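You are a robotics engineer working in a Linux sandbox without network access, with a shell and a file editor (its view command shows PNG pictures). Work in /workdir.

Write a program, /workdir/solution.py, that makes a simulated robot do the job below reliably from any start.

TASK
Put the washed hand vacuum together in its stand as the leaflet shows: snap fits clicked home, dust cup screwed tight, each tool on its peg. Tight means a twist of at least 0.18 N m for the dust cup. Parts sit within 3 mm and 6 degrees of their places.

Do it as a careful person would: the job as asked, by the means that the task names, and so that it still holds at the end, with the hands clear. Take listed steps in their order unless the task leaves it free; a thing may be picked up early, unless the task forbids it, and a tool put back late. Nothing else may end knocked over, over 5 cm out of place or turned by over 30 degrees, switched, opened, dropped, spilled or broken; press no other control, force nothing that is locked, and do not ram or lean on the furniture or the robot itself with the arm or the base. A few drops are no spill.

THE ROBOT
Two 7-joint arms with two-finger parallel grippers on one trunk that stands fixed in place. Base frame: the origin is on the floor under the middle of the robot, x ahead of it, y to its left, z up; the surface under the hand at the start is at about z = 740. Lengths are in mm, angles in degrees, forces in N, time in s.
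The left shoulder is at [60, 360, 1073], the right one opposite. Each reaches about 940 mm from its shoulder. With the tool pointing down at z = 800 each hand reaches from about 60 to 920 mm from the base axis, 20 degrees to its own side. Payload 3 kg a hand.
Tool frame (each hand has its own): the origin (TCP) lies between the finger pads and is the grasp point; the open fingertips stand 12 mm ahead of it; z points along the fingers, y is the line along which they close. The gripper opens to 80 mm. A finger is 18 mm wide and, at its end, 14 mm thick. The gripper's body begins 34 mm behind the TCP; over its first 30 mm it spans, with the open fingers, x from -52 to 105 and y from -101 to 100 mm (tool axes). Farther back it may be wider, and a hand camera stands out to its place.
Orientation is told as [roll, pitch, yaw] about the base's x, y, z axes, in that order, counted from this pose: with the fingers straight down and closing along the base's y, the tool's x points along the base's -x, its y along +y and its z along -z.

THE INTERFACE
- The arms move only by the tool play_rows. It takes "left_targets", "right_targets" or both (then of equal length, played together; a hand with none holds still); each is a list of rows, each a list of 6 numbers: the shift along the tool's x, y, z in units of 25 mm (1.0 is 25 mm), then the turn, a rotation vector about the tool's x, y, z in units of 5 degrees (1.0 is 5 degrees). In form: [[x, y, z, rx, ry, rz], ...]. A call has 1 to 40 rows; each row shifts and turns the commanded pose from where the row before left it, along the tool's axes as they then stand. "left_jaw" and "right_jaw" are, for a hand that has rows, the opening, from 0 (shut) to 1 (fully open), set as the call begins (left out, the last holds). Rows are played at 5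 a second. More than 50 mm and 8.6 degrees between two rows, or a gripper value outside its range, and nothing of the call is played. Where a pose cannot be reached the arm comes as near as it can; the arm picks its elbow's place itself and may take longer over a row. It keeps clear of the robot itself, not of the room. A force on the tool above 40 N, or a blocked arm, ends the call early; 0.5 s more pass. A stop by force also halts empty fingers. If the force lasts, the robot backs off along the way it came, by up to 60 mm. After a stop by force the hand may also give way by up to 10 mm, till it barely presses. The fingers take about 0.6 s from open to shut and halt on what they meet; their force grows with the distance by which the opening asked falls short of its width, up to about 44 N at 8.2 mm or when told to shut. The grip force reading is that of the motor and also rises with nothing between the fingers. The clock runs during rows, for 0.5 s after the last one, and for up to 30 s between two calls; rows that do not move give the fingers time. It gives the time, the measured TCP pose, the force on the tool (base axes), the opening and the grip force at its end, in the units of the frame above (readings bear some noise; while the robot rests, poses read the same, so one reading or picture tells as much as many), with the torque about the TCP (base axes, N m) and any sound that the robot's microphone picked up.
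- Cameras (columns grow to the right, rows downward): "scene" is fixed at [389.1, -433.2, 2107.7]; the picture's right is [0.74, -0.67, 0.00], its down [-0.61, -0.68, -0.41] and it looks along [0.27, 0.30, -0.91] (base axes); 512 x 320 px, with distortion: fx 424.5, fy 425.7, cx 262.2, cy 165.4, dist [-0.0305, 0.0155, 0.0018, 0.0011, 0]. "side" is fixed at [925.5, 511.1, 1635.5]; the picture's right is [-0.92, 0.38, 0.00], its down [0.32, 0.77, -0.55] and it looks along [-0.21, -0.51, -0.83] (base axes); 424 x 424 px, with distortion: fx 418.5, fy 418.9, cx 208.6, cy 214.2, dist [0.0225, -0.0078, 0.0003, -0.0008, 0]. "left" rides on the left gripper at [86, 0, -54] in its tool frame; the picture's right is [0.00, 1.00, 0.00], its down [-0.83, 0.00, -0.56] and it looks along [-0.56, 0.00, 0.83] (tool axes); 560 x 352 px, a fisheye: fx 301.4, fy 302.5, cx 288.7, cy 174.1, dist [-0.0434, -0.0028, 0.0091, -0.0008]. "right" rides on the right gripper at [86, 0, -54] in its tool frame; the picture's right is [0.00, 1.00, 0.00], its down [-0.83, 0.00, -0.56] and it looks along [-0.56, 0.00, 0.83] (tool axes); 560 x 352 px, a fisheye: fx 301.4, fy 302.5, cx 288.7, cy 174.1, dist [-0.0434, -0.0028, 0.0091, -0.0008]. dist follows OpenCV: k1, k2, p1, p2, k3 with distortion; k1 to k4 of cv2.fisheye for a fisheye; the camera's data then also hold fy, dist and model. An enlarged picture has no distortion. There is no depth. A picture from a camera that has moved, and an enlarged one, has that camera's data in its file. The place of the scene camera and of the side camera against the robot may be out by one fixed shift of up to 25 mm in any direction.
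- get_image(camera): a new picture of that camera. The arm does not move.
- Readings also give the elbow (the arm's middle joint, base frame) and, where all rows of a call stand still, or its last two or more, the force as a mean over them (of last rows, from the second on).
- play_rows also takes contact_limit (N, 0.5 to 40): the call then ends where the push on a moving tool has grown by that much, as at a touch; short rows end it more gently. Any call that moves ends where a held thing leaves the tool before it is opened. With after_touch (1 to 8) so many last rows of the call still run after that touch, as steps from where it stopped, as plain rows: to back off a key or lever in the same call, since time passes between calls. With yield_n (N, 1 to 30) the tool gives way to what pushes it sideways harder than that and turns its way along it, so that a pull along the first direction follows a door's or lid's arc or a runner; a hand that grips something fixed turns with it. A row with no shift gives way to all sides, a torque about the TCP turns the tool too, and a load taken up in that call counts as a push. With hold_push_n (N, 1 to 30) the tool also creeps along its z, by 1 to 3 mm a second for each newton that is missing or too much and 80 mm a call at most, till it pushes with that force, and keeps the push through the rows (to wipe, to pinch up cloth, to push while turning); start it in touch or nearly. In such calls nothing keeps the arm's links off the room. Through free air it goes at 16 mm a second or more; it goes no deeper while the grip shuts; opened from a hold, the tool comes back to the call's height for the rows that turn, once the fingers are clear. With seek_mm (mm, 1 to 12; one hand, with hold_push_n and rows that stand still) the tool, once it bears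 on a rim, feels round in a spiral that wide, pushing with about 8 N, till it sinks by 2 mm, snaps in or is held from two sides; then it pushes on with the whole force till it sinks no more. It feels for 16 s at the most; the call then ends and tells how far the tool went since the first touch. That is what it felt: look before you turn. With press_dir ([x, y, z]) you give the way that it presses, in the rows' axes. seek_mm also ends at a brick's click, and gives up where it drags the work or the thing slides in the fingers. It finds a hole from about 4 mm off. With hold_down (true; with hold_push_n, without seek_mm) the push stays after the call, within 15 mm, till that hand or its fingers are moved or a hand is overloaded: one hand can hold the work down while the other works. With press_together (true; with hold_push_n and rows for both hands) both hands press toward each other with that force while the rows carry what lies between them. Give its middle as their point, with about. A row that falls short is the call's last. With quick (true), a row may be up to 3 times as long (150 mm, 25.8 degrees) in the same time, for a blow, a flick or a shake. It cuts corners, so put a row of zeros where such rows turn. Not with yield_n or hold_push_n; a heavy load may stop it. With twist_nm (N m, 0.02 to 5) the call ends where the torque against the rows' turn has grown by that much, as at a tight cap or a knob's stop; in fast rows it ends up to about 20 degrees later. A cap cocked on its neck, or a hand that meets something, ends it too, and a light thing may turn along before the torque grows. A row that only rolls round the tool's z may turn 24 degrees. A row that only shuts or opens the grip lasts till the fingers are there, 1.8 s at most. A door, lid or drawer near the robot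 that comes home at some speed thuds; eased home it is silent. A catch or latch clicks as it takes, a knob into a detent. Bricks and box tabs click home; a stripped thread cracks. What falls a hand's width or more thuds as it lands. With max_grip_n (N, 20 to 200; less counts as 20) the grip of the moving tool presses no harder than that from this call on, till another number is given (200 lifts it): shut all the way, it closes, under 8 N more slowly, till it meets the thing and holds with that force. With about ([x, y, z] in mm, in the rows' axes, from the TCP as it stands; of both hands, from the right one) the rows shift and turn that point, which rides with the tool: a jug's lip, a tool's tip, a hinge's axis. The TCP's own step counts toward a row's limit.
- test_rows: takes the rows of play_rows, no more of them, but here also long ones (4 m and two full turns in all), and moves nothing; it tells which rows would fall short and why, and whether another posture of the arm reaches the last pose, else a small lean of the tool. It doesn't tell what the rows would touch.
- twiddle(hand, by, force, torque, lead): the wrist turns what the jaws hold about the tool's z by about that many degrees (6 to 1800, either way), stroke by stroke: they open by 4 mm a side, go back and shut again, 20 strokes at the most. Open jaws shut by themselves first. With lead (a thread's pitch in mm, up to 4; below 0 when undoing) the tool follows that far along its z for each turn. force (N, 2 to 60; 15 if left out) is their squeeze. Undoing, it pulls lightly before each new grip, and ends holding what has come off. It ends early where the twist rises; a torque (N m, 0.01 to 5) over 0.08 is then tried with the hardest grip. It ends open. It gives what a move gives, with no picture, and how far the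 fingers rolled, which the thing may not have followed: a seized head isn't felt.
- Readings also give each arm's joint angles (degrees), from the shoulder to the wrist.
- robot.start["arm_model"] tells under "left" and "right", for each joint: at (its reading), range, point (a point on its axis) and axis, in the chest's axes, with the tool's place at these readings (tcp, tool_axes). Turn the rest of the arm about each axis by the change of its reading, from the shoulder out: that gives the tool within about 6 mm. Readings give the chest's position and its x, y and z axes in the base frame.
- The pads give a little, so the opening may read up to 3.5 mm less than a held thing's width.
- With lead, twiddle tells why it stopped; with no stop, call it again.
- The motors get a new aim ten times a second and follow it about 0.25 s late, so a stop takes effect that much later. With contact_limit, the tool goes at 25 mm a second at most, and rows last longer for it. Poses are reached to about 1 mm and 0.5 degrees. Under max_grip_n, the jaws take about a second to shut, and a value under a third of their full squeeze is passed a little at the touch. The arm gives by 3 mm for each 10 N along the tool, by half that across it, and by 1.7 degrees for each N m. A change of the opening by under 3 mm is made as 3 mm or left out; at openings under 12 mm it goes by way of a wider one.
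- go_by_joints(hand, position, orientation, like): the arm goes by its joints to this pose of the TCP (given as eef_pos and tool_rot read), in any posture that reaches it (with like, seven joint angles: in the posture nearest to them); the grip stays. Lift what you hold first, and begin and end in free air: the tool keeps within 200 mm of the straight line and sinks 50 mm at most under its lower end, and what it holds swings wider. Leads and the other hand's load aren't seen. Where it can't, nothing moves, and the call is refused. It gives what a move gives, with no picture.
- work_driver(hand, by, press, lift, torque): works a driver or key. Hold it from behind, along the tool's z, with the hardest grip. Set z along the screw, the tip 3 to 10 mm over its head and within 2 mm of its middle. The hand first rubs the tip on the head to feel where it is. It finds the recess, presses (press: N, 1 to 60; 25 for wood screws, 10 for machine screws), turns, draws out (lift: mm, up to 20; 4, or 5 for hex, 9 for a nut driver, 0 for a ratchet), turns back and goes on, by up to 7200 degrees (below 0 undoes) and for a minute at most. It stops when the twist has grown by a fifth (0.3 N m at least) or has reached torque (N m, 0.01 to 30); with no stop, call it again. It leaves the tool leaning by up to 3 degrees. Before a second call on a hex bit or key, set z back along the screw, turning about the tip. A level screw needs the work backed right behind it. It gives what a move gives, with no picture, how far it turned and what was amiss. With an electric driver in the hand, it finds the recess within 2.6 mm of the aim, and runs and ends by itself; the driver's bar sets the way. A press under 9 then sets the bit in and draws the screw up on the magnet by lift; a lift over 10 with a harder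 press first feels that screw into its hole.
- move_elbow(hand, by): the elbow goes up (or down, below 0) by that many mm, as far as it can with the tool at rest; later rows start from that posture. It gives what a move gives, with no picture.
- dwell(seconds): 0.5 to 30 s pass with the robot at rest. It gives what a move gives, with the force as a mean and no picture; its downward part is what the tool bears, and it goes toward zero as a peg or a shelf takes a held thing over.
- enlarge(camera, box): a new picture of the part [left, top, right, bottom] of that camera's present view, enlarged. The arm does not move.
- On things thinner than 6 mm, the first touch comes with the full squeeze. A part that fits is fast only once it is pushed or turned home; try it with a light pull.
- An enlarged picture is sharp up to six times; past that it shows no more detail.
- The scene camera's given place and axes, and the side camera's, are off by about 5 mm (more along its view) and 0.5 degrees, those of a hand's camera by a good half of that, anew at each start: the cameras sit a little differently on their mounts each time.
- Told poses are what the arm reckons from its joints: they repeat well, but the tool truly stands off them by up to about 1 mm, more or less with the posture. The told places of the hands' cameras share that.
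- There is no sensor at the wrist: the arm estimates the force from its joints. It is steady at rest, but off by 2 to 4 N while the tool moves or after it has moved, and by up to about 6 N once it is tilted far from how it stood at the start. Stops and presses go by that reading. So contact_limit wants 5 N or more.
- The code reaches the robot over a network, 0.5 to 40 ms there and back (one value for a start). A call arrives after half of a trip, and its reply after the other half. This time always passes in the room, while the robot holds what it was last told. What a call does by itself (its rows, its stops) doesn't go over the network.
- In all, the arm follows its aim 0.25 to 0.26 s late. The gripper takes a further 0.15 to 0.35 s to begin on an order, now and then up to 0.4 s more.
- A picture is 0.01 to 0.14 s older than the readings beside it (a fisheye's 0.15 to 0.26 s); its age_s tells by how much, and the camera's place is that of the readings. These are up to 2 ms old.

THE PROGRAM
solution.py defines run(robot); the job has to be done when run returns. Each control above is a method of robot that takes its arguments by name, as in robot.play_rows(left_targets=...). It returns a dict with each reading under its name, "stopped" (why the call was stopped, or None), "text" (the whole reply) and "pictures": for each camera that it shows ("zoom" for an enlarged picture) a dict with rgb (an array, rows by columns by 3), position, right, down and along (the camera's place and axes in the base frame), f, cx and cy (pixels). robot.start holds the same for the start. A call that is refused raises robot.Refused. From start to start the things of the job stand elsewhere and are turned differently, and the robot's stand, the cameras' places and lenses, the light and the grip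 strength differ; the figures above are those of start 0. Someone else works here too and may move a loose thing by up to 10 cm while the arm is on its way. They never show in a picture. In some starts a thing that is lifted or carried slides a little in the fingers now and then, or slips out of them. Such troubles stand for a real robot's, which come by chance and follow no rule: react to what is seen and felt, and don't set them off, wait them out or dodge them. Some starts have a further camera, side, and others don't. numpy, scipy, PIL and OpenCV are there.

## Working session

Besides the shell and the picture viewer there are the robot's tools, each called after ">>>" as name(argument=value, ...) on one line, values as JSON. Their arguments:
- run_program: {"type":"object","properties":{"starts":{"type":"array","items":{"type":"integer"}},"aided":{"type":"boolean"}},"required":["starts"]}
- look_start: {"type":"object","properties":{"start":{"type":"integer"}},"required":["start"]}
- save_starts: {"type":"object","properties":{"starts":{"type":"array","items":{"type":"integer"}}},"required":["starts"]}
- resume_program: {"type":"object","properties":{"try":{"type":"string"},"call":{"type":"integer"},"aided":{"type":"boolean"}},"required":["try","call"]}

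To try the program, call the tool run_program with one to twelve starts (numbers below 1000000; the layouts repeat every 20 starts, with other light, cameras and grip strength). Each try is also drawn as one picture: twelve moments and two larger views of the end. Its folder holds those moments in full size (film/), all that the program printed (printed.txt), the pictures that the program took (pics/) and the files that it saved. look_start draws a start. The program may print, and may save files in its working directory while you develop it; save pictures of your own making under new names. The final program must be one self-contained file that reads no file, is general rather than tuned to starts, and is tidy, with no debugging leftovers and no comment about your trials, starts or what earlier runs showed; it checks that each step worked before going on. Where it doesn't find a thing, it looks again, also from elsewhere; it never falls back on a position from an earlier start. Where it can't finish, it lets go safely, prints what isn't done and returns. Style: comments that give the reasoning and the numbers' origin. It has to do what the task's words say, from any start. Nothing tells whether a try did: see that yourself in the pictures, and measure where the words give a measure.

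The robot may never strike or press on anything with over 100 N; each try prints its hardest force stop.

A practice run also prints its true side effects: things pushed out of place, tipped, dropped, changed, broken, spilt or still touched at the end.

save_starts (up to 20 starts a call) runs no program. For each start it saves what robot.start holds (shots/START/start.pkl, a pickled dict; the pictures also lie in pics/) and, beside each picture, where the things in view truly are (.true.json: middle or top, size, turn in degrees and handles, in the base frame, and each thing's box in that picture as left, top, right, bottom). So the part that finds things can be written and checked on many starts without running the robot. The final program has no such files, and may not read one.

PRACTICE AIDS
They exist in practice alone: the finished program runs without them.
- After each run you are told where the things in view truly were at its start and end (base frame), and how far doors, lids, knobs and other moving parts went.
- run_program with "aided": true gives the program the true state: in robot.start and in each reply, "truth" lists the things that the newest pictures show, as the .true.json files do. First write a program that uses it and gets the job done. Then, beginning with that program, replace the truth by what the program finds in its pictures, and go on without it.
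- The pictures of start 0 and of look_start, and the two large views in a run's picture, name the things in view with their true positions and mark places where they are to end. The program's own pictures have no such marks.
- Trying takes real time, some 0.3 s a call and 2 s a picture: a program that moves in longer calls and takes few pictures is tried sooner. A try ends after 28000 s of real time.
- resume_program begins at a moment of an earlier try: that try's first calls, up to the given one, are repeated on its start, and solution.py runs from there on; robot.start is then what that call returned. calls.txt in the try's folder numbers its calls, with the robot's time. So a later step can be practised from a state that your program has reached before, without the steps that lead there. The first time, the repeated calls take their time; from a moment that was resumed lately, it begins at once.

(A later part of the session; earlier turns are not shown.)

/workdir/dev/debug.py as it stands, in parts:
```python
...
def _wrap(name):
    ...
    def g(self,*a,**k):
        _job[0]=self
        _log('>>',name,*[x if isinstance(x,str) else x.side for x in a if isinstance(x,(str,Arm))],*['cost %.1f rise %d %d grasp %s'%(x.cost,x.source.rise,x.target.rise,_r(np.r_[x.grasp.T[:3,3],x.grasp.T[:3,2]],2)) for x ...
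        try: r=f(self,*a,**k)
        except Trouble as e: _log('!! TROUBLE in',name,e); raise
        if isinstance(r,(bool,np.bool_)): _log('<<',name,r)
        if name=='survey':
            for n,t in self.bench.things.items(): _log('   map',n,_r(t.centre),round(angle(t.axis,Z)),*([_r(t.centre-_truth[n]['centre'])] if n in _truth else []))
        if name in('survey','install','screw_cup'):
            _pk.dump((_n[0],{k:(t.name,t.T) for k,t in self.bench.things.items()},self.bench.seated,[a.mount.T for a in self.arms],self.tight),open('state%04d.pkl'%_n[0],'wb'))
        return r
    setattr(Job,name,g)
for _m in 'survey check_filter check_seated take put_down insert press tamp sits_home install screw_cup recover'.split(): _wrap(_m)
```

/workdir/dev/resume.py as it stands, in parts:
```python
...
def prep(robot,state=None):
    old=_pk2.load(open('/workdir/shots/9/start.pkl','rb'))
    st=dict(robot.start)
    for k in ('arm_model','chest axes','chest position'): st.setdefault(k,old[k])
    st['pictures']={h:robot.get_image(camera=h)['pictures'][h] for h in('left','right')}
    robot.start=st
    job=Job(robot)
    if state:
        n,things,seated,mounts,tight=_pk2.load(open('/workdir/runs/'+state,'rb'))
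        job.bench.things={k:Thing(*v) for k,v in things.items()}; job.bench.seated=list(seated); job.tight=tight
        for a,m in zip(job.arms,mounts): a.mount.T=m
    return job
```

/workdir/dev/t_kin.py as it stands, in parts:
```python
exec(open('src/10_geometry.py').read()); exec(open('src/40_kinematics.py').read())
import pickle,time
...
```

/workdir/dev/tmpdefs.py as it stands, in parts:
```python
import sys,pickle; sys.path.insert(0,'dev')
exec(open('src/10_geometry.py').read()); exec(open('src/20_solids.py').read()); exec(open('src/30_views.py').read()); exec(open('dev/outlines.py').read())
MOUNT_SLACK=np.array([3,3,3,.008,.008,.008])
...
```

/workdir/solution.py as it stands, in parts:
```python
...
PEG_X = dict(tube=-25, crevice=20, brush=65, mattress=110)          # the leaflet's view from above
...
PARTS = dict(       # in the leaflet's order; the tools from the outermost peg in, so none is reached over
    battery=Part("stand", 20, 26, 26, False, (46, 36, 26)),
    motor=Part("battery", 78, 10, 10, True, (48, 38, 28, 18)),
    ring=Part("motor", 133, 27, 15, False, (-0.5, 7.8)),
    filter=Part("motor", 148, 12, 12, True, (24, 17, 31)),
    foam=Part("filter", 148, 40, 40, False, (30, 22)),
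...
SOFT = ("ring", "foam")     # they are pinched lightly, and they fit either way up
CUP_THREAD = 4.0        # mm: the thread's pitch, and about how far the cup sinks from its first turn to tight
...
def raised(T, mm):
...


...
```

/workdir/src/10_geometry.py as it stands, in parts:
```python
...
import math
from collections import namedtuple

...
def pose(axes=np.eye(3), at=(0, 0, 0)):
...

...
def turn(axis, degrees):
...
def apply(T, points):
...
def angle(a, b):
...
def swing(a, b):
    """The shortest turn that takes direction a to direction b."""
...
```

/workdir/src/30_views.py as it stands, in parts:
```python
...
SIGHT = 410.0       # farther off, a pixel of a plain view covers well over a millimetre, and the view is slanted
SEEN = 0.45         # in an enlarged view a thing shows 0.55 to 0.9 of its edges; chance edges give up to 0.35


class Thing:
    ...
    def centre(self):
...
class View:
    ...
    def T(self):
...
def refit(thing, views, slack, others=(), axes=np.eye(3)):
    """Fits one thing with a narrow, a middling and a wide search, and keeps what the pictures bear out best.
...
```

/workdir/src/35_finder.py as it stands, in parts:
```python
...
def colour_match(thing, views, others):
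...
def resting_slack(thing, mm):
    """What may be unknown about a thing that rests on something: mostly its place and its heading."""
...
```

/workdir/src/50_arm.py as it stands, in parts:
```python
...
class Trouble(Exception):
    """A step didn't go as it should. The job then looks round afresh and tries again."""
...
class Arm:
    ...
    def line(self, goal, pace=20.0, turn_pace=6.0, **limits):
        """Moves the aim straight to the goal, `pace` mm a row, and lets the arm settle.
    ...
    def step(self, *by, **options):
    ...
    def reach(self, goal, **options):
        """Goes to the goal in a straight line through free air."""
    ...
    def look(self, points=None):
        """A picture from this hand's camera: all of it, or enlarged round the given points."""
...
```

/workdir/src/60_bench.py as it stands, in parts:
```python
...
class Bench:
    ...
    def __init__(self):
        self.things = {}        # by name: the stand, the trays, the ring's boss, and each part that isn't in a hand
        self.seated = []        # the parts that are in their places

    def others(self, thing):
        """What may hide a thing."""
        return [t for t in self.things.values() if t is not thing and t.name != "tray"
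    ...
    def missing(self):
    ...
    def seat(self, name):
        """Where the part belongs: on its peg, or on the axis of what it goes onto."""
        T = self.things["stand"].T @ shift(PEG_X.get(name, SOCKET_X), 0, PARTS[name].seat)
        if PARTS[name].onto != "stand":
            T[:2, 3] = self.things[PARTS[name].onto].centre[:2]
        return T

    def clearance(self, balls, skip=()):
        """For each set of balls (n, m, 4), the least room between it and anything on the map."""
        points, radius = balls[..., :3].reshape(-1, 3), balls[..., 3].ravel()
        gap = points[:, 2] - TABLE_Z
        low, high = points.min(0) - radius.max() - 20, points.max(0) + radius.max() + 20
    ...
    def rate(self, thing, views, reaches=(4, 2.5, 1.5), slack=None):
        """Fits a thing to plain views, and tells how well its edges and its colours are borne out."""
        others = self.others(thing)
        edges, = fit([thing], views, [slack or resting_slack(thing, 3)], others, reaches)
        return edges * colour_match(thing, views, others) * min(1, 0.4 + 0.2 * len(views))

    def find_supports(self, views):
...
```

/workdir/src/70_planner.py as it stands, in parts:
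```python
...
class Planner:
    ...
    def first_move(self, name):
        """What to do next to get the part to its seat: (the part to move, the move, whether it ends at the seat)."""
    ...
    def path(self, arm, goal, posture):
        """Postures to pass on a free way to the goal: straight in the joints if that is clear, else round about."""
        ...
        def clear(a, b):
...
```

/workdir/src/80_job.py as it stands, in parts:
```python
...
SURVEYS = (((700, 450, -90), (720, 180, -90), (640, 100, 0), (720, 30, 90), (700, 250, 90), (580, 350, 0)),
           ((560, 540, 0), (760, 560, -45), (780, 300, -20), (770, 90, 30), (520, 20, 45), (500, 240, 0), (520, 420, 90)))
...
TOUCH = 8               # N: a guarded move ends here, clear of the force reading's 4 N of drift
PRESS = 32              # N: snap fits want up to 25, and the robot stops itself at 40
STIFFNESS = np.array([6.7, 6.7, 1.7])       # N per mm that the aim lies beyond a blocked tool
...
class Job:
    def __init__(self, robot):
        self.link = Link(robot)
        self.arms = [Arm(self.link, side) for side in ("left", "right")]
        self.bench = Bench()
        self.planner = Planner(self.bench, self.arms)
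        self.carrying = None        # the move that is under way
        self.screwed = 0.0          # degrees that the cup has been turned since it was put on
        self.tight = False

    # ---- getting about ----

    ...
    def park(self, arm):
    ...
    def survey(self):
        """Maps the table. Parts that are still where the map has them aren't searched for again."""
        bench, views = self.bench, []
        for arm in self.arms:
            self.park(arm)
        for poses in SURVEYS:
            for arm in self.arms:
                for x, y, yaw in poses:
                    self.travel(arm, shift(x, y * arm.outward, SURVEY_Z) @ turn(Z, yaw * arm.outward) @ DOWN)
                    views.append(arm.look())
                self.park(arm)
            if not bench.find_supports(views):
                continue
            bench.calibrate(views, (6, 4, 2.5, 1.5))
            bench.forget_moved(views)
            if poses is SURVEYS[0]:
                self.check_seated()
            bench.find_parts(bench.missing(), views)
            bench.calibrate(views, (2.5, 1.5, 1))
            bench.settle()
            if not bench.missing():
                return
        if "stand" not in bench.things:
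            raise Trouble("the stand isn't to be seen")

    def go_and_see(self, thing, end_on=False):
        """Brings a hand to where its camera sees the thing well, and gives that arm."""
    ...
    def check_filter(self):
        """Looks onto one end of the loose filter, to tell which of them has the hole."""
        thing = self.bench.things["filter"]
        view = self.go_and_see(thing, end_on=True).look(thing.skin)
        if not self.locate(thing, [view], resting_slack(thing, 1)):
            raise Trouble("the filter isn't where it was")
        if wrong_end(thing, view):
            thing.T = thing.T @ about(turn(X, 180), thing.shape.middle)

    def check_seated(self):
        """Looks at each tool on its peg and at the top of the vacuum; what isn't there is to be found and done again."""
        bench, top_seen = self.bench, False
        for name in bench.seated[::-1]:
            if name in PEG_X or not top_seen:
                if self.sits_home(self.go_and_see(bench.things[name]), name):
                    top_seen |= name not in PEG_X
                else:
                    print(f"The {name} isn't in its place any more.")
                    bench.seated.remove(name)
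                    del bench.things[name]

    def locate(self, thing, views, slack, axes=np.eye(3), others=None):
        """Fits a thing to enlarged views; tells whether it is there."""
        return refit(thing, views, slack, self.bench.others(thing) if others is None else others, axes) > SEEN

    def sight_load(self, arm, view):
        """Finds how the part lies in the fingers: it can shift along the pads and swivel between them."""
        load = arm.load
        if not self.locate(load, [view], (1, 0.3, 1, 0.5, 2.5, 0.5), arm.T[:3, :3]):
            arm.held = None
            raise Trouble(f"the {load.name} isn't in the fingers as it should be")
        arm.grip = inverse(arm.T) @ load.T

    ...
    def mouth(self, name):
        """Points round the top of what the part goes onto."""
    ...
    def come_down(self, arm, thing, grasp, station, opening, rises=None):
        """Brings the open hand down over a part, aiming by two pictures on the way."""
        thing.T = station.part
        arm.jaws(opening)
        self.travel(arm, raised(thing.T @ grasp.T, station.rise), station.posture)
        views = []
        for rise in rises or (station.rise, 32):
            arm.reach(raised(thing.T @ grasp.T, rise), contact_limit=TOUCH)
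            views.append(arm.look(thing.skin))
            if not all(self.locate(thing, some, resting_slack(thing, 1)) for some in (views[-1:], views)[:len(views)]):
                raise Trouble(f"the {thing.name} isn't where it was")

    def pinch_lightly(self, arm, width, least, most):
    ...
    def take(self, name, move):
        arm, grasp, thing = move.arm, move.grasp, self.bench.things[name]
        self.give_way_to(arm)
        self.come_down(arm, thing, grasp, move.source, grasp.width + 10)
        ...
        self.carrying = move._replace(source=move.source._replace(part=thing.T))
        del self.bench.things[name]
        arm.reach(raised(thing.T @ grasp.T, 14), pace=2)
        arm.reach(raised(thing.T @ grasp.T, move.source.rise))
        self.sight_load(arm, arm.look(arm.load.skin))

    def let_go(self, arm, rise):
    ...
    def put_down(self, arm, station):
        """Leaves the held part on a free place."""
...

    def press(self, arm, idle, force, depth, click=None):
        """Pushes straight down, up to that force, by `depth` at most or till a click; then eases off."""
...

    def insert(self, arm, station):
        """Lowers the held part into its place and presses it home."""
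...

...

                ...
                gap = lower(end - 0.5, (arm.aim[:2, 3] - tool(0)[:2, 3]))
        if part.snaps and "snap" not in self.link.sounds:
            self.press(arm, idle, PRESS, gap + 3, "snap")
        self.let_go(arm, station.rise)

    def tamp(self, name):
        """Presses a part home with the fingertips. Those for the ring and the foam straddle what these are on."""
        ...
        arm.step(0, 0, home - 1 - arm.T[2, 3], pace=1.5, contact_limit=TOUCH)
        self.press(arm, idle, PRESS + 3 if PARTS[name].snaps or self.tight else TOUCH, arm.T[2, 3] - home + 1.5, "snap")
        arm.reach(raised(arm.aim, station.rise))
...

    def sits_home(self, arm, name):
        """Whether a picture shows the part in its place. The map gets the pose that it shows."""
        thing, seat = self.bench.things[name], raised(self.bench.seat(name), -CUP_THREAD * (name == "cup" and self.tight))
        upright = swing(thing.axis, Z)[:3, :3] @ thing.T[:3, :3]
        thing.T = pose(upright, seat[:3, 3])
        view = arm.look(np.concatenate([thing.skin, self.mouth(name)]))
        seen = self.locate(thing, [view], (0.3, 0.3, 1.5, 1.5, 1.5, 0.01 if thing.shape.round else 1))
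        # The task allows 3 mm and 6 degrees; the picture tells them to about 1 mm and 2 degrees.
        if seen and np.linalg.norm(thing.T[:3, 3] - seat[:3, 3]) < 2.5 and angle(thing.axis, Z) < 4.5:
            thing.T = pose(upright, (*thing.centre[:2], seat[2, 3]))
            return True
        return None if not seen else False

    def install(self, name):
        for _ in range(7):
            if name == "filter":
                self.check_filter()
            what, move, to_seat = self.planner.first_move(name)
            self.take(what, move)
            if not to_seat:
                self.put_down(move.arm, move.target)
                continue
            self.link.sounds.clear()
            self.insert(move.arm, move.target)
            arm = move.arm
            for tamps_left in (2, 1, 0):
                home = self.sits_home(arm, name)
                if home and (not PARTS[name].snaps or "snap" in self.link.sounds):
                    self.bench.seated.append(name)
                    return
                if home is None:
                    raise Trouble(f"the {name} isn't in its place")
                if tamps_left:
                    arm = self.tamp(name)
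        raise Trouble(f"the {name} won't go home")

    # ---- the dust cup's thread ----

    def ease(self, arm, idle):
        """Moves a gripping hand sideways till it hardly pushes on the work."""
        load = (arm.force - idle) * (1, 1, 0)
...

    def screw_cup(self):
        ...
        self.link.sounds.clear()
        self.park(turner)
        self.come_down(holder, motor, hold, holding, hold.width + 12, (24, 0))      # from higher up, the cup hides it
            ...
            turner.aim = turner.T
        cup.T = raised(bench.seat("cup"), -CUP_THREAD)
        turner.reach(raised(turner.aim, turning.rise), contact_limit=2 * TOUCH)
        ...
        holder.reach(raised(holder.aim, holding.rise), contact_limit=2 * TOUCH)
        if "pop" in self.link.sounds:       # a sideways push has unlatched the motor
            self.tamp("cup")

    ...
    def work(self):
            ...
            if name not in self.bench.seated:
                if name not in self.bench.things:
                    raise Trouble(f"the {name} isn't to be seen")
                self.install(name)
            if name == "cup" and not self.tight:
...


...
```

```bash
cd /workdir && cat > dev/ed.py <<'E'
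def sub(p,old,new,count=1):
    s=open(p).read(); assert old in s,(p,old); open(p,'w').write(s.replace(old,new,count))
def between(p,a,b,new):
    s=open(p).read(); i=s.index(a); j=s.index(b,i) if b else len(s); open(p,'w').write(s[:i]+new+s[j:])
J='src/80_job.py'; B='src/60_bench.py'; P='src/70_planner.py'; A='src/50_arm.py'; V='src/30_views.py'; F='src/35_finder.py'
E
python - <<'E'
import sys; sys.path.insert(0,'dev')
from ed import *
# bench
sub(B,'''        self.seated = []        # the parts that are in their places
''','''        self.seated = []        # the parts that are in their places
        self.screwed = 0.0      # degrees that the cup has been turned since it was put on
        self.refuted = []       # things that a close look didn't find where the map had them
''')
sub(B,'''            T[:2, 3] = self.things[PARTS[name].onto].centre[:2]
        return T
''','''            T[:2, 3] = self.things[PARTS[name].onto].centre[:2]
        return raised(T, -CUP_THREAD * min(self.screwed / 360, 1)) if name == "cup" else T

    def due(self):
        """The part whose turn it is."""
        return next((name for name in PARTS if name not in self.seated), None)
''')
sub(B,'''        return edges * colour_match(thing, views, others) * min(1, 0.4 + 0.2 * len(views))
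''','''        doubts = sum(t.name == thing.name and np.linalg.norm(t.centre - thing.centre) < 8 and angle(t.axis, thing.axis) < 30
                     for t in self.refuted)
        return edges * colour_match(thing, views, others) * min(1, 0.4 + 0.2 * len(views)) * 0.7 ** doubts
''')
sub(V,'''SEEN = 0.45         # in an enlarged view a thing shows 0.55 to 0.9 of its edges; chance edges give up to 0.35
''','''# The share of its edges that a thing must show in an enlarged view. Most parts show 0.55 to 0.9, and chance
# edges give up to 0.35. The soft parts have few and strong edges; the stand has many faint ones.
SEEN = defaultdict(lambda: 0.45, ring=0.55, foam=0.55, stand=0.3)
''')
sub('src/10_geometry.py','from collections import namedtuple','from collections import defaultdict, namedtuple')
sub(J,'axes) > SEEN','axes) > SEEN[thing.name]')
sub(J,'''        self.screwed = 0.0          # degrees that the cup has been turned since it was put on
''','')
sub(J,'''            if not all(self.locate(thing, some, resting_slack(thing, 1)) for some in (views[-1:], views)[:len(views)]):
                raise Trouble(f"the {thing.name} isn't where it was")
''','''            self.confirm(thing, views[-1])
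        self.locate(thing, views, resting_slack(thing, 1))
''')
sub(J,'''        view = self.go_and_see(thing, end_on=True).look(thing.skin)
        if not self.locate(thing, [view], resting_slack(thing, 1)):
            raise Trouble("the filter isn't where it was")
''','''        view = self.go_and_see(thing, end_on=True).look(thing.skin)
        self.confirm(thing, view)
''')
sub(J,'''    def sight_load(''','''    def confirm(self, thing, view):
        """Makes sure that a resting thing is where the map has it."""
        mapped = Thing(thing.name, thing.T)
        if not self.locate(thing, [view], resting_slack(thing, 1)):
            thing.T = mapped.T
            self.bench.refuted.append(mapped)
            raise Trouble(f"the {thing.name} isn't where it was")

    def sight_load(''')
between(J,'    def check_seated(self):','    def locate(','''    def check_seated(self):
        """Looks at each tool on its peg and at the top of the vacuum. What isn't there is to be done again."""
        bench, top_seen = self.bench, False
        for name in bench.seated[::-1]:
            if name in PEG_X or not top_seen:
                if self.sits_home(self.go_and_see(bench.things[name]), name):
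                    top_seen |= name not in PEG_X
                else:
                    print(f"The {name} isn't in its place any more.")
                    bench.seated.remove(name)

    def check_seat(self):
        """The part whose turn it is may have got onto its seat, where no search of the table would find it."""
        bench, name = self.bench, self.bench.due()
        if name in bench.missing():
            bench.things[name] = Thing(name, bench.seat(name) @ turn(Z, 90 * (name == "mattress") * 0))
            self.secure(self.go_and_see(bench.things[name]), name)

''')
sub(J,'''            if poses is SURVEYS[0]:
                self.check_seated()
''','''            if self.begun and poses is SURVEYS[0]:
                self.check_seated()
                self.check_seat()
''')
sub(J,'''        self.tight = False

''','''        self.begun = False          # whether anything has been picked up yet
        self.tight = False

''')
sub(J,'Thing(name, bench.seat(name) @ turn(Z, 90 * (name == "mattress") * 0))','Thing(name, bench.seat(name))')
sub(J,'''        del self.bench.things[name]
        arm.reach(raised(thing.T @ grasp.T, 14)''','''        del self.bench.things[name]
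        self.begun = True
        if name == "cup":
            self.tight, self.bench.screwed = False, 0.0
        arm.reach(raised(thing.T @ grasp.T, 14)''')
between(J,'    def press(self','    def insert(','''    def latched(self, name):
        """Whether all snap fits up to this part have been heard to click, and none to pop open since."""
        due = sum(PARTS[other].snaps for other in {name, *self.bench.seated})
        return self.link.sounds.count("snap") - self.link.sounds.count("pop") >= due

    def press(self, arm, name, idle, force, depth):
        """Pushes straight down, up to that force, by `depth` at most or till the awaited click; then eases off."""
        start, aim, awaited = arm.T[:3, 3], arm.aim, not self.latched(name)
        for _ in range(16):
            load, moved = arm.force - idle, arm.T[:3, 3] - start
            if load[2] > force - 1 or -moved[2] > depth or awaited and self.latched(name):
                break
            # Under load the arm also gives sideways; that would tip the work, so it is steered back.
            if arm.step(*0.7 * (load / STIFFNESS - moved)[:2], -min(2.5, (force - load[2]) / STIFFNESS[2])):
                break
        arm.line(raised(aim, arm.T[2, 3] - aim[2, 3]))

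''')
sub(J,'''        if part.snaps and "snap" not in self.link.sounds:
            self.press(arm, idle, PRESS, gap + 3, "snap")
''','''        if part.snaps and not self.latched(name):
            self.press(arm, name, idle, PRESS, gap + 4)
''')
sub(J,'''        self.press(arm, idle, PRESS + 3 if PARTS[name].snaps or self.tight else TOUCH, arm.T[2, 3] - home + 1.5, "snap")''',
'''        hard = PARTS[name].snaps or name not in SOFT and not self.latched(name)
        self.press(arm, name, idle, PRESS + 3 if hard else TOUCH, arm.T[2, 3] - home + 3)''')
between(J,'    def sits_home(','    # ---- the dust cup','''    def sits_home(self, arm, name):
        """Whether a picture shows the part in its place. The map gets the pose that it shows, or none."""
        bench, thing, seat = self.bench, self.bench.things[name], self.bench.seat(name)
        upright = pose(swing(thing.axis, Z)[:3, :3] @ thing.T[:3, :3], seat[:3, 3])
        thing.T = upright
        view = arm.look(np.concatenate([thing.skin, apply(raised(upright, PARTS[name].snug), thing.shape.skin), self.mouth(name)]))
        trials = []
        for rise in np.linspace(0, PARTS[name].snug, PARTS[name].snug // 10 + 1):       # it may have stuck on the way
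            trial = Thing(name, raised(upright, rise))
            share = refit(trial, [view], (0.3, 0.3, 1.5, 1.5, 1.5, 0.01 if thing.shape.round else 1), bench.others(thing))
            trials.append((share - 0.05 * (rise > 0), trial.T))
        share, thing.T = max(trials, key=lambda trial: trial[0])
        if share < SEEN[name]:
            del bench.things[name]
            return False
        # The task allows 3 mm and 6 degrees; the picture tells them to about 1 mm and 2 degrees.
        if np.linalg.norm(thing.T[:3, 3] - seat[:3, 3]) > 2.5 or angle(thing.axis, Z) > 4.5:
            return False
        thing.T = pose(upright[:3, :3], (*thing.centre[:2], seat[2, 3]))
        return True

    def secure(self, arm, name):
        """Checks a part that has been left on its seat, and presses it home if need be."""
        for tamps in range(3):
            # A tamp is harder than any snap fit wants, so after one the picture is proof enough.
            if self.sits_home(arm, name) and (self.latched(name) or not PARTS[name].snaps or tamps):
                self.bench.seated.append(name)
                return
            if tamps == 2 or name not in self.bench.things:
                return
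            arm = self.tamp(name)

    def install(self, name):
        for _ in range(7):
            if name not in self.bench.things:
                raise Trouble(f"the {name} isn't to be seen")
            if name == "filter":
                self.check_filter()
            what, move, to_seat = self.planner.first_move(name)
            self.take(what, move)
            if to_seat:
                self.insert(move.arm, move.target)
                self.secure(move.arm, name)
                if name in self.bench.seated:
                    return
            else:
                self.put_down(move.arm, move.target)
        raise Trouble(f"the {name} won't go home")

''')
s=open(J).read().replace('self.screwed','bench.screwed'); open(J,'w').write(s)
sub(J,'''        self.link.sounds.clear()
        self.park(turner)''','''        self.park(turner)''')
sub(J,'cup.T = raised(bench.seat("cup"), -CUP_THREAD)','cup.T = bench.seat("cup")')
sub(J,'if "pop" in self.link.sounds:  ','if not self.latched("cup"):  ')
sub(J,'''                if name not in self.bench.things:
                    raise Trouble(f"the {name} isn't to be seen")
                self.install(name)''','''                self.install(name)''')
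sub('dev/debug.py','check_seated take','check_seated check_seat secure take')
sub('dev/debug.py',"[a.mount.T for a in self.arms],self.tight)","[a.mount.T for a in self.arms],(self.tight,self.bench.screwed,self.link.sounds))")
sub('dev/resume.py',"job.tight=tight","job.tight,job.bench.screwed,job.link.sounds=tight; job.begun=bool(seated)")
E
./build.sh debug && python -m pyflakes solution.py 2>/dev/null | head; python -c "import ast;ast.parse(open('solution.py').read())"
```

```text
(no output)
```

>>> run_program(starts=[0,1,2], aided=true)

```text
start 0: the program ran to its end; ended at 1406 s after 796 calls; force stops 0; side effects: none; picture: runs/031_start0/film.png
truly, at the start (base frame, mm): battery pack middle [825.0, 358.0, 780.0], turned 67.0 degrees; sealing ring middle [761.0, 222.0, 760.0], turned -84.0 degrees; foam sleeve middle [666.0, 312.0, 764.0], turned -84.0 degrees; mesh strainer middle [664.0, 200.0, 768.0], turned -160.0 degrees; extension tube middle [819.0, -249.0, 796.0], turned -167.0 degrees; crevice nozzle middle [785.0, -319.0, 788.0], turned -13.0 degrees; dusting brush middle [717.0, -256.0, 772.0], turned 91.0 degrees; mattress nozzle middle [891.0, -448.0, 769.0], turned -29.0 degrees; motor unit middle [728.0, 305.0, 770.0], turned 150.0 degrees; pleated filter middle [830.0, 263.0, 758.0], turned -5.0 degrees; dust cup middle [846.0, -307.0, 771.0], turned 98.0 degrees; nose cone middle [652.0, -302.0, 765.0], turned -91.0 degrees; nozzle tray middle [753.0, -330.0, 745.0], turned -90.0 degrees; vacuum parts tray middle [756.0, 271.0, 751.0], turned -84.0 degrees; vacuum stand middle [778.0, -30.0, 763.0], turned -90.0 degrees
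truly, at the end (base frame, mm): battery pack middle [778.0, 65.0, 794.0], turned 37.0 degrees; sealing ring middle [778.0, 64.0, 876.0], turned -99.0 degrees; foam sleeve middle [779.0, 65.0, 906.0], turned -109.0 degrees; mesh strainer middle [779.0, 66.0, 911.0], turned -169.0 degrees; extension tube middle [654.0, 42.0, 790.0], turned -137.0 degrees; crevice nozzle middle [655.0, -28.0, 782.0], turned 30.0 degrees; dusting brush middle [717.0, -256.0, 772.0], turned 91.0 degrees; mattress nozzle middle [891.0, -448.0, 769.0], turned -29.0 degrees; motor unit middle [778.0, 65.0, 859.0], turned 35.0 degrees; pleated filter middle [778.0, 65.0, 908.0], turned 104.0 degrees; dust cup middle [844.0, -305.0, 771.0], turned 98.0 degrees; nose cone middle [652.0, -302.0, 765.0], turned -91.0 degrees
the motor isn't where it was
the cup doesn't go in
the motor isn't where it was
no camera can get near the strainer
The strainer isn't in its place any more.
The foam isn't in its place any more.
The filter isn't in its place any more.
The ring isn't in its place any more.
The motor isn't in its place any more.
the motor isn't to be seen
The battery isn't in its place any more.
no hand can press on the battery
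Not done: the battery isn't in its place; the motor isn't in its place; the ring isn't in its place; the filter isn't in its place; the foam isn't in its place; the strainer isn't in its place; the cup isn't in its place; the cone isn't in its place; the mattress isn't in its place; the brush isn't in its place; the crevice isn't in its place; the tube isn't in its place; the cup isn't screwed tight

start 1: the program ran to its end; ended at 919 s after 501 calls; force stops 0; side effects: none; picture: runs/031_start1/film.png
truly, at the start (base frame, mm): battery pack middle [729.0, 269.0, 780.0], turned 9.0 degrees; sealing ring middle [633.0, 156.0, 760.0], turned -94.0 degrees; foam sleeve middle [550.0, 277.0, 764.0], turned 79.0 degrees; mesh strainer middle [528.0, 221.0, 768.0], turned 22.0 degrees; extension tube middle [645.0, -529.0, 796.0], turned 168.0 degrees; crevice nozzle middle [562.0, -393.0, 788.0], turned -64.0 degrees; dusting brush middle [624.0, -472.0, 772.0], turned -64.0 degrees; mattress nozzle middle [649.0, -379.0, 775.0], turned 37.0 degrees; motor unit middle [640.0, 255.0, 787.0], turned -94.0 degrees; pleated filter middle [749.0, 193.0, 758.0], turned -119.0 degrees; dust cup middle [716.0, -371.0, 770.0], turned -38.0 degrees; nose cone middle [752.0, -510.0, 765.0], turned 92.0 degrees; vacuum stand middle [678.0, -130.0, 763.0], turned -90.0 degrees; vacuum parts tray middle [637.0, 205.0, 751.0], turned -94.0 degrees; nozzle tray middle [666.0, -441.0, 745.0], turned -84.0 degrees; vacuum leaflet middle [941.0, -151.0, 873.0], turned -94.0 degrees
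truly, at the end (base frame, mm): battery pack middle [678.0, -35.0, 794.0], turned -9.0 degrees; sealing ring middle [678.0, -36.0, 876.0], turned -99.0 degrees; foam sleeve middle [678.0, -35.0, 906.0], turned 14.0 degrees; mesh strainer middle [678.0, -35.0, 911.0], turned -13.0 degrees; extension tube middle [679.0, -105.0, 810.0], turned -87.0 degrees; crevice nozzle middle [678.0, -149.0, 802.0], turned 90.0 degrees; dusting brush middle [678.0, -195.0, 786.0], turned 26.0 degrees; mattress nozzle middle [678.0, -240.0, 789.0], turned 90.0 degrees; motor unit middle [678.0, -35.0, 859.0], turned -113.0 degrees; pleated filter middle [678.0, -35.0, 908.0], turned 79.0 degrees; dust cup middle [678.0, -35.0, 914.0], turned -93.0 degrees; nose cone middle [678.0, -35.0, 960.0], turned 136.0 degrees; nozzle tray middle [666.0, -441.0, 745.0], turned -84.0 degrees; vacuum parts tray middle [637.0, 206.0, 751.0], turned -94.0 degrees
The vacuum is put together.

start 2: the program ran to its end; ended at 816 s after 535 calls; force stops 0; side effects: none; picture: runs/031_start2/film.png
truly, at the start (base frame, mm): battery pack middle [729.0, 394.0, 780.0], turned -137.0 degrees; sealing ring middle [633.0, 319.0, 760.0], turned -85.0 degrees; foam sleeve middle [540.0, 412.0, 764.0], turned -85.0 degrees; mesh strainer middle [565.0, 349.0, 768.0], turned -66.0 degrees; extension tube middle [683.0, -294.0, 796.0], turned -95.0 degrees; crevice nozzle middle [755.0, -212.0, 788.0], turned -156.0 degrees; dusting brush middle [552.0, -317.0, 772.0], turned -24.0 degrees; mattress nozzle middle [627.0, -218.0, 775.0], turned -136.0 degrees; motor unit middle [605.0, 435.0, 770.0], turned -4.0 degrees; pleated filter middle [578.0, 281.0, 758.0], turned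 174.0 degrees; dust cup middle [723.0, -151.0, 770.0], turned -63.0 degrees; nose cone middle [550.0, -198.0, 765.0], turned 102.0 degrees; vacuum parts tray middle [629.0, 369.0, 751.0], turned -85.0 degrees; vacuum stand middle [678.0, 70.0, 763.0], turned -90.0 degrees; nozzle tray middle [653.0, -230.0, 745.0], turned -90.0 degrees
truly, at the end (base frame, mm): battery pack middle [678.0, 166.0, 794.0], turned -152.0 degrees; sealing ring middle [678.0, 166.0, 876.0], turned -100.0 degrees; foam sleeve middle [679.0, 166.0, 906.0], turned -90.0 degrees; mesh strainer middle [607.0, 359.0, 765.0], turned -86.0 degrees; extension tube middle [683.0, -294.0, 796.0], turned -95.0 degrees; crevice nozzle middle [755.0, -212.0, 788.0], turned -156.0 degrees; dusting brush middle [552.0, -317.0, 772.0], turned -24.0 degrees; mattress nozzle middle [627.0, -218.0, 775.0], turned -136.0 degrees; motor unit middle [678.0, 166.0, 859.0], turned 86.0 degrees; pleated filter middle [678.0, 166.0, 908.0], turned 86.0 degrees; dust cup middle [723.0, -151.0, 770.0], turned -63.0 degrees; nose cone middle [550.0, -198.0, 765.0], turned 102.0 degrees; vacuum parts tray middle [629.0, 369.0, 751.0], turned -85.0 degrees; nozzle tray middle [653.0, -230.0, 745.0], turned -90.0 degrees
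the motor isn't where it was
the strainer slipped out of the fingers
no hand can press on the strainer
no hand can press on the strainer
no hand can press on the strainer
no hand can press on the strainer
Not done: the strainer isn't in its place; the cup isn't in its place; the cone isn't in its place; the mattress isn't in its place; the brush isn't in its place; the crevice isn't in its place; the tube isn't in its place; the cup isn't screwed tight
```

```bash
cd /workdir && cat > lg.sh <<'E'
#!/bin/bash
# lg.sh RUN [from-regex] [to-regex] : compact log (no hops, no survey moves)
awk -v a="${2:-.}" -v b="${3:-NEVER}" '$0~a{p=1} p&&n++>0&&$0~b{exit} p' runs/$1/log.txt | grep -v '^[0-9]* go_b' | awk '/>> survey/{s=1;print;next} /^(>>|!!|   )/{s=0} !s' | sed -e 's/the force on the tool changed by as much as was asked.*/CONTACT/' -e 's/ | truth / T/' -e 's/share //' -e 's/, /,/g' | cut -c1-170
E
chmod +x lg.sh; ./lg.sh 031_start0 'install cup' | grep -v -e '^[0-9]* play' -e '  map' | head -90
```

```text
>> install cup cpu 79
>> take crevice cost 0.3 rise 130 130 grasp [0.0,0.0,76.0,0.0,0.0,-1.0] cpu 82
   fit 73 crevice 0.72 at [784.3,-316.3,788.9] tilt 0.2 moved [-0.3,0.9,0.0] 0.1 deg T[785.0,-319.0,788.0] 0 err [-0.7,2.7,0.9]
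   fit 74 crevice 0.84 at [783.8,-316.9,788.9] tilt 0.2 moved [-0.5,-0.6,0.0] 0.2 deg T[785.0,-319.0,788.0] 0 err [-1.2,2.1,0.9]
   fit 75 crevice 0.65 at [783.9,-316.7,788.9] tilt 0.2 moved [0.1,0.2,0.0] 2.2 deg T[785.0,-319.0,788.0] 0 err [-1.1,2.3,0.9]
   fit 76 crevice 0.95 at [783.9,-316.1,918.9] tilt 0.8 moved [0.1,0.7,0.3] 0.6 deg T[785.0,-318.0,919.0] 1 err [-1.1,1.9,-0.1]
>> put_down right cpu 82
   fit 77 crevice 0.88 at [652.4,-27.2,913.0] tilt 0.2 moved [0.1,0.2,0.3] 0.2 deg T[655.0,-28.0,912.0] 0 err [-2.6,0.8,1.0]
>> take tube cost 0.0 rise 130 130 grasp [0.0,0.0,78.0,0.0,0.0,-1.0] cpu 85
   fit 78 tube 0.86 at [818.1,-246.7,795.6] tilt 0.1 moved [-0.7,0.5,0.0] 0.1 deg T[819.0,-249.0,796.0] 0 err [-0.9,2.3,-0.4]
   fit 79 tube 0.81 at [818.1,-247.1,795.8] tilt 0.1 moved [0.0,-0.4,0.1] 0.0 deg T[819.0,-249.0,796.0] 0 err [-0.9,1.9,-0.2]
   fit 80 tube 0.79 at [818.0,-246.9,795.9] tilt 0.2 moved [-0.1,0.2,0.1] 0.0 deg T[819.0,-249.0,796.0] 0 err [-1.0,2.1,-0.1]
   fit 81 tube 0.80 at [816.8,-246.0,926.9] tilt 0.2 moved [-1.7,0.5,0.8] 0.1 deg T[818.0,-247.0,926.0] 0 err [-1.2,1.0,0.9]
>> put_down right cpu 86
   fit 82 tube 0.77 at [652.3,42.3,919.7] tilt 0.3 moved [0.1,0.0,-0.1] 0.2 deg T[655.0,42.0,919.0] 0 err [-2.7,0.3,0.7]
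>> take cup cost 1.8 rise 130 100 grasp [5.2,0.0,53.0,-0.87,0.0,-0.5] cpu 88
   fit 83 cup 0.67 at [844.4,-306.9,770.2] tilt 90.3 moved [0.0,-1.2,-0.5] 0.5 deg T[846.0,-307.0,771.0] 90 err [-1.6,0.1,-0.8]
   fit 84 cup 0.80 at [843.3,-306.4,770.5] tilt 90.2 moved [-1.1,0.5,0.3] 0.3 deg T[846.0,-307.0,771.0] 90 err [-2.7,0.6,-0.5]
   fit 85 cup 0.64 at [844.1,-306.7,770.3] tilt 90.3 moved [0.8,-0.3,-0.2] 0.9 deg T[846.0,-307.0,771.0] 90 err [-1.9,0.3,-0.7]
   fit 86 cup 0.82 at [842.8,-305.8,900.2] tilt 90.0 moved [-0.9,0.4,-0.5] 0.8 deg T[845.0,-307.0,900.0] 90 err [-2.2,1.2,0.2]
>> insert right cpu 89
   fit 87 cup 0.77 at [777.4,23.4,1017.2] tilt 0.3 moved [0.1,0.1,0.5] 0.2 deg T[777.0,23.0,1014.0] 0 err [0.4,0.4,3.2]
   fit 88 motor 0.63 at [777.8,65.9,857.8] tilt 0.0 moved [0.3,-0.7,0.0] 0.0 deg T[778.0,65.0,859.0] 0 err [-0.2,0.9,-1.2]
   fit 89 cup 0.76 at [777.6,65.8,973.5] tilt 0.2 moved [-0.0,0.3,-0.2] 0.1 deg T[778.0,65.0,971.0] 0 err [-0.4,0.8,2.5]
   fit 90 cup 0.75 at [778.1,66.1,974.0] tilt 0.2 moved [0.0,-0.1,-0.2] 0.1 deg T[778.0,65.0,971.0] 0 err [0.1,1.1,3.0]
   fit 91 cup 0.76 at [777.6,66.7,973.9] tilt 0.3 moved [0.1,0.2,0.1] 0.1 deg T[777.0,66.0,971.0] 0 err [0.6,0.7,2.9]
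   fit 92 cup 0.73 at [778.0,65.4,974.2] tilt 0.2 moved [-0.0,-0.3,-0.1] 0.4 deg T[778.0,65.0,972.0] 0 err [0.0,0.4,2.2]
   fit 93 cup 0.74 at [777.6,65.7,973.7] tilt 0.4 moved [-0.1,-0.0,0.3] 0.4 deg T[778.0,65.0,971.0] 0 err [-0.4,0.7,2.7]
   fit 94 cup 0.73 at [777.6,66.2,973.8] tilt 0.7 moved [-0.1,-0.1,-0.6] 0.4 deg T[778.0,65.0,971.0] 1 err [-0.4,1.2,2.8]
   fit 95 cup 0.77 at [778.3,67.3,973.4] tilt 0.2 moved [0.1,0.4,-0.0] 0.3 deg T[778.0,66.0,971.0] 1 err [0.3,1.3,2.4]
   fit 96 cup 0.75 at [778.3,66.7,974.1] tilt 0.1 moved [0.1,-0.2,0.0] 0.1 deg T[778.0,66.0,972.0] 0 err [0.3,0.7,2.1]
   fit 97 cup 0.74 at [778.5,66.3,973.9] tilt 0.2 moved [0.1,0.1,0.1] 0.1 deg T[779.0,65.0,971.0] 1 err [-0.5,1.3,2.9]
   fit 98 cup 0.72 at [778.2,66.8,973.7] tilt 0.5 moved [-0.0,-0.1,-0.1] 0.3 deg T[778.0,66.0,971.0] 1 err [0.2,0.8,2.7]
   fit 99 cup 0.73 at [778.2,65.7,974.3] tilt 0.2 moved [-0.1,-0.2,0.1] 0.2 deg T[778.0,65.0,972.0] 0 err [0.2,0.7,2.3]
!! TROUBLE in insert the cup doesn't go in
!! TROUBLE in install the cup doesn't go in
>> recover cpu 91
>> put_down right cpu 91
   fit 100 cup 0.82 at [844.4,-306.5,898.8] tilt 89.9 moved [0.3,-0.0,-1.3] 0.4 deg T[847.0,-307.0,899.0] 89 err [-2.6,0.5,-0.2]
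>> survey cpu 92
>> check_seated cpu 102
>> sits_home left strainer cpu 103
   fit 101 strainer 0.77 at [777.7,65.2,910.9] tilt 2.8 moved [0.1,-0.7,0.4] 2.8 deg T[777.0,66.0,911.0] 0 err [0.7,-0.8,-0.1]
   fit 102 strainer 0.72 at [778.0,65.4,910.7] tilt 2.8 moved [0.5,-0.5,-11.9] 2.8 deg T[777.0,66.0,911.0] 0 err [1.0,-0.6,-0.3]
   fit 103 strainer 0.49 at [777.1,68.5,941.4] tilt 9.2 moved [-0.4,2.5,6.9] 9.2 deg T[777.0,66.0,911.0] 0 err [0.1,2.5,30.4]
   fit 104 strainer 0.50 at [776.9,68.5,941.7] tilt 9.0 moved [-0.6,2.6,-4.9] 9.0 deg T[777.0,66.0,911.0] 0 err [-0.1,2.5,30.7]
<< sits_home True
>> check_seat cpu 103
>> secure left cup cpu 103
>> sits_home left cup cpu 103
   fit 105 cup 0.23 at [777.5,65.8,916.8] tilt 1.1 moved [-0.1,-0.1,-1.2] 1.1 deg T[846.0,-309.0,771.0] 90 err [-68.5,374.8,145.8]
<< sits_home False
>> install cup cpu 110
>> take cup cost 1.9 rise 130 100 grasp [-4.6,0.0,43.86,0.77,0.0,-0.64] cpu 112
   fit 106 cup 0.54 at [845.4,-309.3,770.3] tilt 90.6 moved [0.3,-1.7,-0.2] 0.7 deg T[846.0,-309.0,771.0] 90 err [-0.6,-0.3,-0.7]
   fit 107 cup 0.63 at [846.2,-309.8,770.7] tilt 90.5 moved [0.8,-0.5,0.3] 0.1 deg T[846.0,-309.0,771.0] 90 err [0.2,-0.8,-0.3]
   fit 108 cup 0.49 at [846.0,-309.6,770.6] tilt 90.2 moved [-0.2,0.2,-0.1] 0.7 deg T[846.0,-309.0,771.0] 90 err [-0.0,-0.6,-0.4]
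   fit 109 cup 0.70 at [846.7,-310.5,900.1] tilt 90.1 moved [0.9,-0.8,-0.5] 0.3 deg T[846.0,-310.0,900.0] 90 err [0.7,-0.5,0.1]
>> insert right cpu 113
   fit 110 cup 0.72 at [776.8,65.7,1018.4] tilt 0.5 moved [-0.2,0.3,0.0] 0.3 deg T[778.0,65.0,1019.0] 0 err [-1.2,0.7,-0.6]
   fit 111 cup 0.75 at [777.3,65.6,975.6] tilt 0.2 moved [-0.0,-0.2,0.3] 0.1 deg T[779.0,64.0,976.0] 0 err [-1.7,1.6,-0.4]
   fit 112 motor 0.63 at [780.1,67.2,859.8] tilt 0.0 moved [2.5,1.3,0.8] 0.0 deg T[778.0,65.0,859.0] 0 err [2.1,2.2,0.8]
   fit 113 cup 0.75 at [780.1,67.2,975.1] tilt 0.3 moved [0.3,0.3,-0.4] 0.1 deg T[781.0,66.0,976.0] 0 err [-0.9,1.2,-0.9]
   fit 114 motor 0.44 at [781.0,67.4,859.9] tilt 0.0 moved [0.9,0.2,0.1] 0.0 deg T[778.0,65.0,859.0] 0 err [3.0,2.4,0.9]
!! TROUBLE in insert the motor isn't where it was
!! TROUBLE in install the motor isn't where it was
>> recover cpu 114
>> put_down right cpu 114
   fit 115 cup 0.70 at [845.3,-309.7,901.1] tilt 90.1 moved [-0.3,-0.0,0.4] 0.2 deg T[845.0,-309.0,901.0] 90 err [0.3,-0.7,0.1]
>> survey cpu 114
>> check_seated cpu 122
!! TROUBLE in check_seated no camera can get near the strainer
!! TROUBLE in survey no camera can get near the strainer
>> recover cpu 123
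>> survey cpu 123
>> check_seated cpu 132
>> sits_home left strainer cpu 132
   fit 116 strainer 0.75 at [779.0,64.5,910.5] tilt 2.4 moved [-2.0,-2.2,-0.0] 2.4 deg T[779.0,66.0,911.0] 0 err [-0.0,-1.5,-0.5]
   fit 117 strainer 0.74 at [779.0,64.5,910.5] tilt 2.5 moved [-2.0,-2.2,-12.0] 2.5 deg T[779.0,66.0,911.0] 0 err [-0.0,-1.5,-0.5]
   fit 118 strainer 0.49 at [779.2,67.7,940.6] tilt 9.9 moved [-1.8,1.1,6.1] 9.9 deg T[779.0,66.0,911.0] 0 err [0.2,1.7,29.6]
   fit 119 strainer 0.50 at [778.9,67.8,940.5] tilt 9.9 moved [-2.0,1.1,-6.0] 9.9 deg T[779.0,66.0,911.0] 0 err [-0.1,1.8,29.5]
<< sits_home False
>> sits_home left foam cpu 133
   fit 120 foam 0.80 at [780.9,67.2,900.0] tilt 5.3 moved [0.1,0.5,-6.0] 5.3 deg T[779.0,65.0,906.0] 0 err [1.9,2.2,-6.0]
   fit 121 foam 0.50 at [785.7,71.9,925.2] tilt 17.2 moved [4.8,5.2,9.2] 17.2 deg T[779.0,65.0,906.0] 0 err [6.7,6.9,19.2]
   fit 122 foam 0.46 at [784.9,70.9,924.5] tilt 18.8 moved [4.1,4.2,-1.5] 18.8 deg T[779.0,65.0,906.0] 0 err [5.9,5.9,18.5]
   fit 123 foam 0.24 at [781.4,66.2,936.3] tilt 17.4 moved [0.6,-0.5,0.3] 17.4 deg T[779.0,65.0,906.0] 0 err [2.4,1.2,30.3]
   fit 124 foam 0.23 at [785.1,69.5,947.2] tilt 11.3 moved [4.3,2.8,1.2] 11.4 deg T[779.0,65.0,906.0] 0 err [6.1,4.5,41.2]
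<< sits_home False
>> sits_home left filter cpu 133
```

```bash
cd /workdir && ./lg.sh 031_start2 'install strainer' | grep -v -e '  map' | head -60
```

```text
>> install strainer cpu 65
>> take strainer cost 0.2 rise 130 72 grasp [0.0,0.0,40.0,0.0,0.0,-1.0] cpu 66
270 play l n4 [678.8,165.0,996.1] [-0.3,1.8,-15.0] F [2.3,0.8,0.6] Tz 0.36 w 48.3 0.0 
273 play l n3 [564.6,348.3,916.6] [0.0,-0.2,-0.2] F [2.4,-1.0,-0.7] Tz 0.15 w 48.3 0.0 
   fit 63 strainer 0.77 at [564.4,348.8,769.1] tilt 0.1 moved [-0.2,0.6,0.0] 0.0 deg T[565.0,349.0,768.0] 0 err [-0.6,-0.2,1.1]
275 play l n8 [564.5,348.7,818.2] [0.0,-0.2,-0.1] F [0.7,0.0,1.4] Tz 0.27 w 48.3 0.0 
   fit 64 strainer 0.80 at [564.1,348.7,769.2] tilt 0.1 moved [-0.3,-0.0,0.1] 0.0 deg T[565.0,349.0,768.0] 0 err [-0.9,-0.3,1.2]
   fit 65 strainer 0.78 at [564.2,348.7,769.3] tilt 0.1 moved [0.1,0.0,0.0] 0.0 deg T[565.0,349.0,768.0] 0 err [-0.8,-0.3,1.3]
277 play l n10 [564.2,348.7,786.6] [0.0,-0.2,-0.1] F [1.1,-0.1,0.7] Tz 0.21 w 48.3 0.1 
278 play l n4 [564.2,348.7,786.6] [0.0,-0.2,-0.1] F [1.6,0.2,0.8] Tz 0.21 w 38.6 31.5 
279 play l n10 [563.9,348.9,800.5] [0.0,-0.2,-0.1] F [1.5,1.3,-0.9] Tz 0.18 w 38.6 31.2 
280 play l n9 [563.6,348.8,916.3] [0.0,-0.2,-0.1] F [1.9,1.6,-0.8] Tz 0.17 w 0.0 24.5 stopped in row 9 (left hand): the held thing left the tool; the commanded pose is no
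!! TROUBLE in take the strainer slipped out of the fingers
!! TROUBLE in install the strainer slipped out of the fingers
>> recover cpu 66
281 play r n4 [419.9,-420.0,1060.0] [0.1,0.0,-0.2] F [0.3,0.5,-1.2] Tz -0.05 w 79.9 0.1 
282 play l n4 [563.6,348.8,916.1] [0.0,-0.2,-0.1] F [1.8,1.7,-0.8] Tz 0.16 w 10.0 0.0 
285 play l n3 [420.2,420.5,1060.0] [0.0,-0.2,-0.2] F [3.3,0.5,-1.1] Tz 0.19 w 10.0 0.1 
>> survey cpu 66
>> check_seated cpu 78
338 play l n3 [677.6,165.2,973.7] [0.1,-0.1,-79.9] F [1.8,-0.5,2.0] Tz 0.23 w 10.0 0.1 
>> sits_home left foam cpu 78
   fit 66 foam 0.86 at [678.2,165.4,907.1] tilt 0.2 moved [1.0,0.1,1.1] 0.2 deg T[679.0,166.0,906.0] 0 err [-0.8,-0.6,1.1]
   fit 67 foam 0.59 at [678.4,167.2,908.1] tilt 9.3 moved [1.2,2.0,-7.9] 9.3 deg T[679.0,166.0,906.0] 0 err [-0.6,1.2,2.1]
   fit 68 foam 0.38 at [678.2,164.7,913.6] tilt 43.0 moved [1.1,-0.5,-12.4] 43.0 deg T[679.0,166.0,906.0] 0 err [-0.8,-1.3,7.6]
   fit 69 foam 0.32 at [678.1,165.3,934.7] tilt 1.3 moved [1.0,0.1,-1.3] 1.3 deg T[679.0,166.0,906.0] 0 err [-0.9,-0.7,28.7]
   fit 70 foam 0.27 at [677.5,165.1,947.9] tilt 1.0 moved [0.4,-0.1,1.8] 1.0 deg T[679.0,166.0,906.0] 0 err [-1.5,-0.9,41.9]
<< sits_home True
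>> check_seat cpu 78
341 play l n3 [675.6,166.0,983.4] [0.1,-0.1,-20.1] F [1.7,-0.2,1.1] Tz 0.07 w 10.0 0.1 
>> secure left strainer cpu 78
>> sits_home left strainer cpu 78
   fit 71 strainer 0.46 at [679.0,165.1,897.9] tilt 5.7 moved [0.8,-0.3,-12.6] 5.7 deg T[607.0,359.0,765.0] 90 err [72.0,-193.9,132.9]
   fit 72 strainer 0.26 at [678.1,165.6,919.7] tilt 1.2 moved [-0.1,0.2,-2.8] 1.2 deg T[607.0,359.0,765.0] 90 err [71.1,-193.4,154.7]
   fit 73 strainer 0.34 at [677.7,164.4,923.7] tilt 20.8 moved [-0.6,-1.0,-10.9] 20.9 deg T[607.0,359.0,765.0] 90 err [70.7,-194.6,158.7]
   fit 74 strainer 0.36 at [679.3,164.9,944.6] tilt 10.2 moved [1.1,-0.5,-1.9] 10.2 deg T[607.0,359.0,765.0] 90 err [72.3,-194.1,179.6]
<< sits_home False
>> tamp strainer cpu 79
!! TROUBLE in tamp no hand can press on the strainer
!! TROUBLE in secure no hand can press on the strainer
!! TROUBLE in check_seat no hand can press on the strainer
!! TROUBLE in survey no hand can press on the strainer
>> recover cpu 79
343 play r n4 [419.9,-420.2,1059.8] [0.2,0.1,-0.1] F [0.5,-1.6,0.7] Tz -0.11 w 79.9 0.0 
344 play l n4 [675.6,166.0,983.4] [0.1,-0.1,-20.1] F [1.8,-0.1,1.0] Tz 0.08 w 20.0 0.1 
347 play l n3 [420.0,420.3,1060.3] [0.2,0.0,-0.2] F [1.6,-1.0,0.1] Tz -0.01 w 20.0 0.0 
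>> survey cpu 79
>> check_seated cpu 91
400 play l n3 [678.3,164.2,974.2] [0.2,0.1,-80.1] F [3.2,1.1,1.9] Tz 0.17 w 20.0 0.1 
>> sits_home left foam cpu 91
   fit 75 foam 0.86 at [678.4,165.4,907.6] tilt 0.2 moved [1.2,0.3,1.6] 0.2 deg T[679.0,166.0,906.0] 0 err [-0.6,-0.6,1.6]
   fit 76 foam 0.58 at [678.6,167.2,908.5] tilt 10.0 moved [1.3,2.1,-7.5] 10.0 deg T[679.0,166.0,906.0] 0 err [-0.4,1.2,2.5]
   fit 77 foam 0.26 at [678.0,165.4,926.0] tilt 2.1 moved [0.7,0.3,-0.1] 2.1 deg T[679.0,166.0,906.0] 0 err [-1.0,-0.6,20.0]
   fit 78 foam 0.32 at [678.0,165.2,936.5] tilt 2.9 moved [0.8,0.1,0.5] 2.9 deg T[679.0,166.0,906.0] 0 err [-1.0,-0.8,30.5]
   fit 79 foam 0.32 at [675.4,162.2,938.2] tilt 25.1 moved [-1.8,-2.8,-7.9] 25.1 deg T[679.0,166.0,906.0] 0 err [-3.6,-3.8,32.2]
<< sits_home True
>> check_seat cpu 92
403 play l n3 [676.4,165.8,983.3] [0.1,0.0,-20.1] F [-0.4,-0.5,1.8] Tz 0.09 w 20.0 0.1 
>> secure left strainer cpu 92
>> sits_home left strainer cpu 92
```

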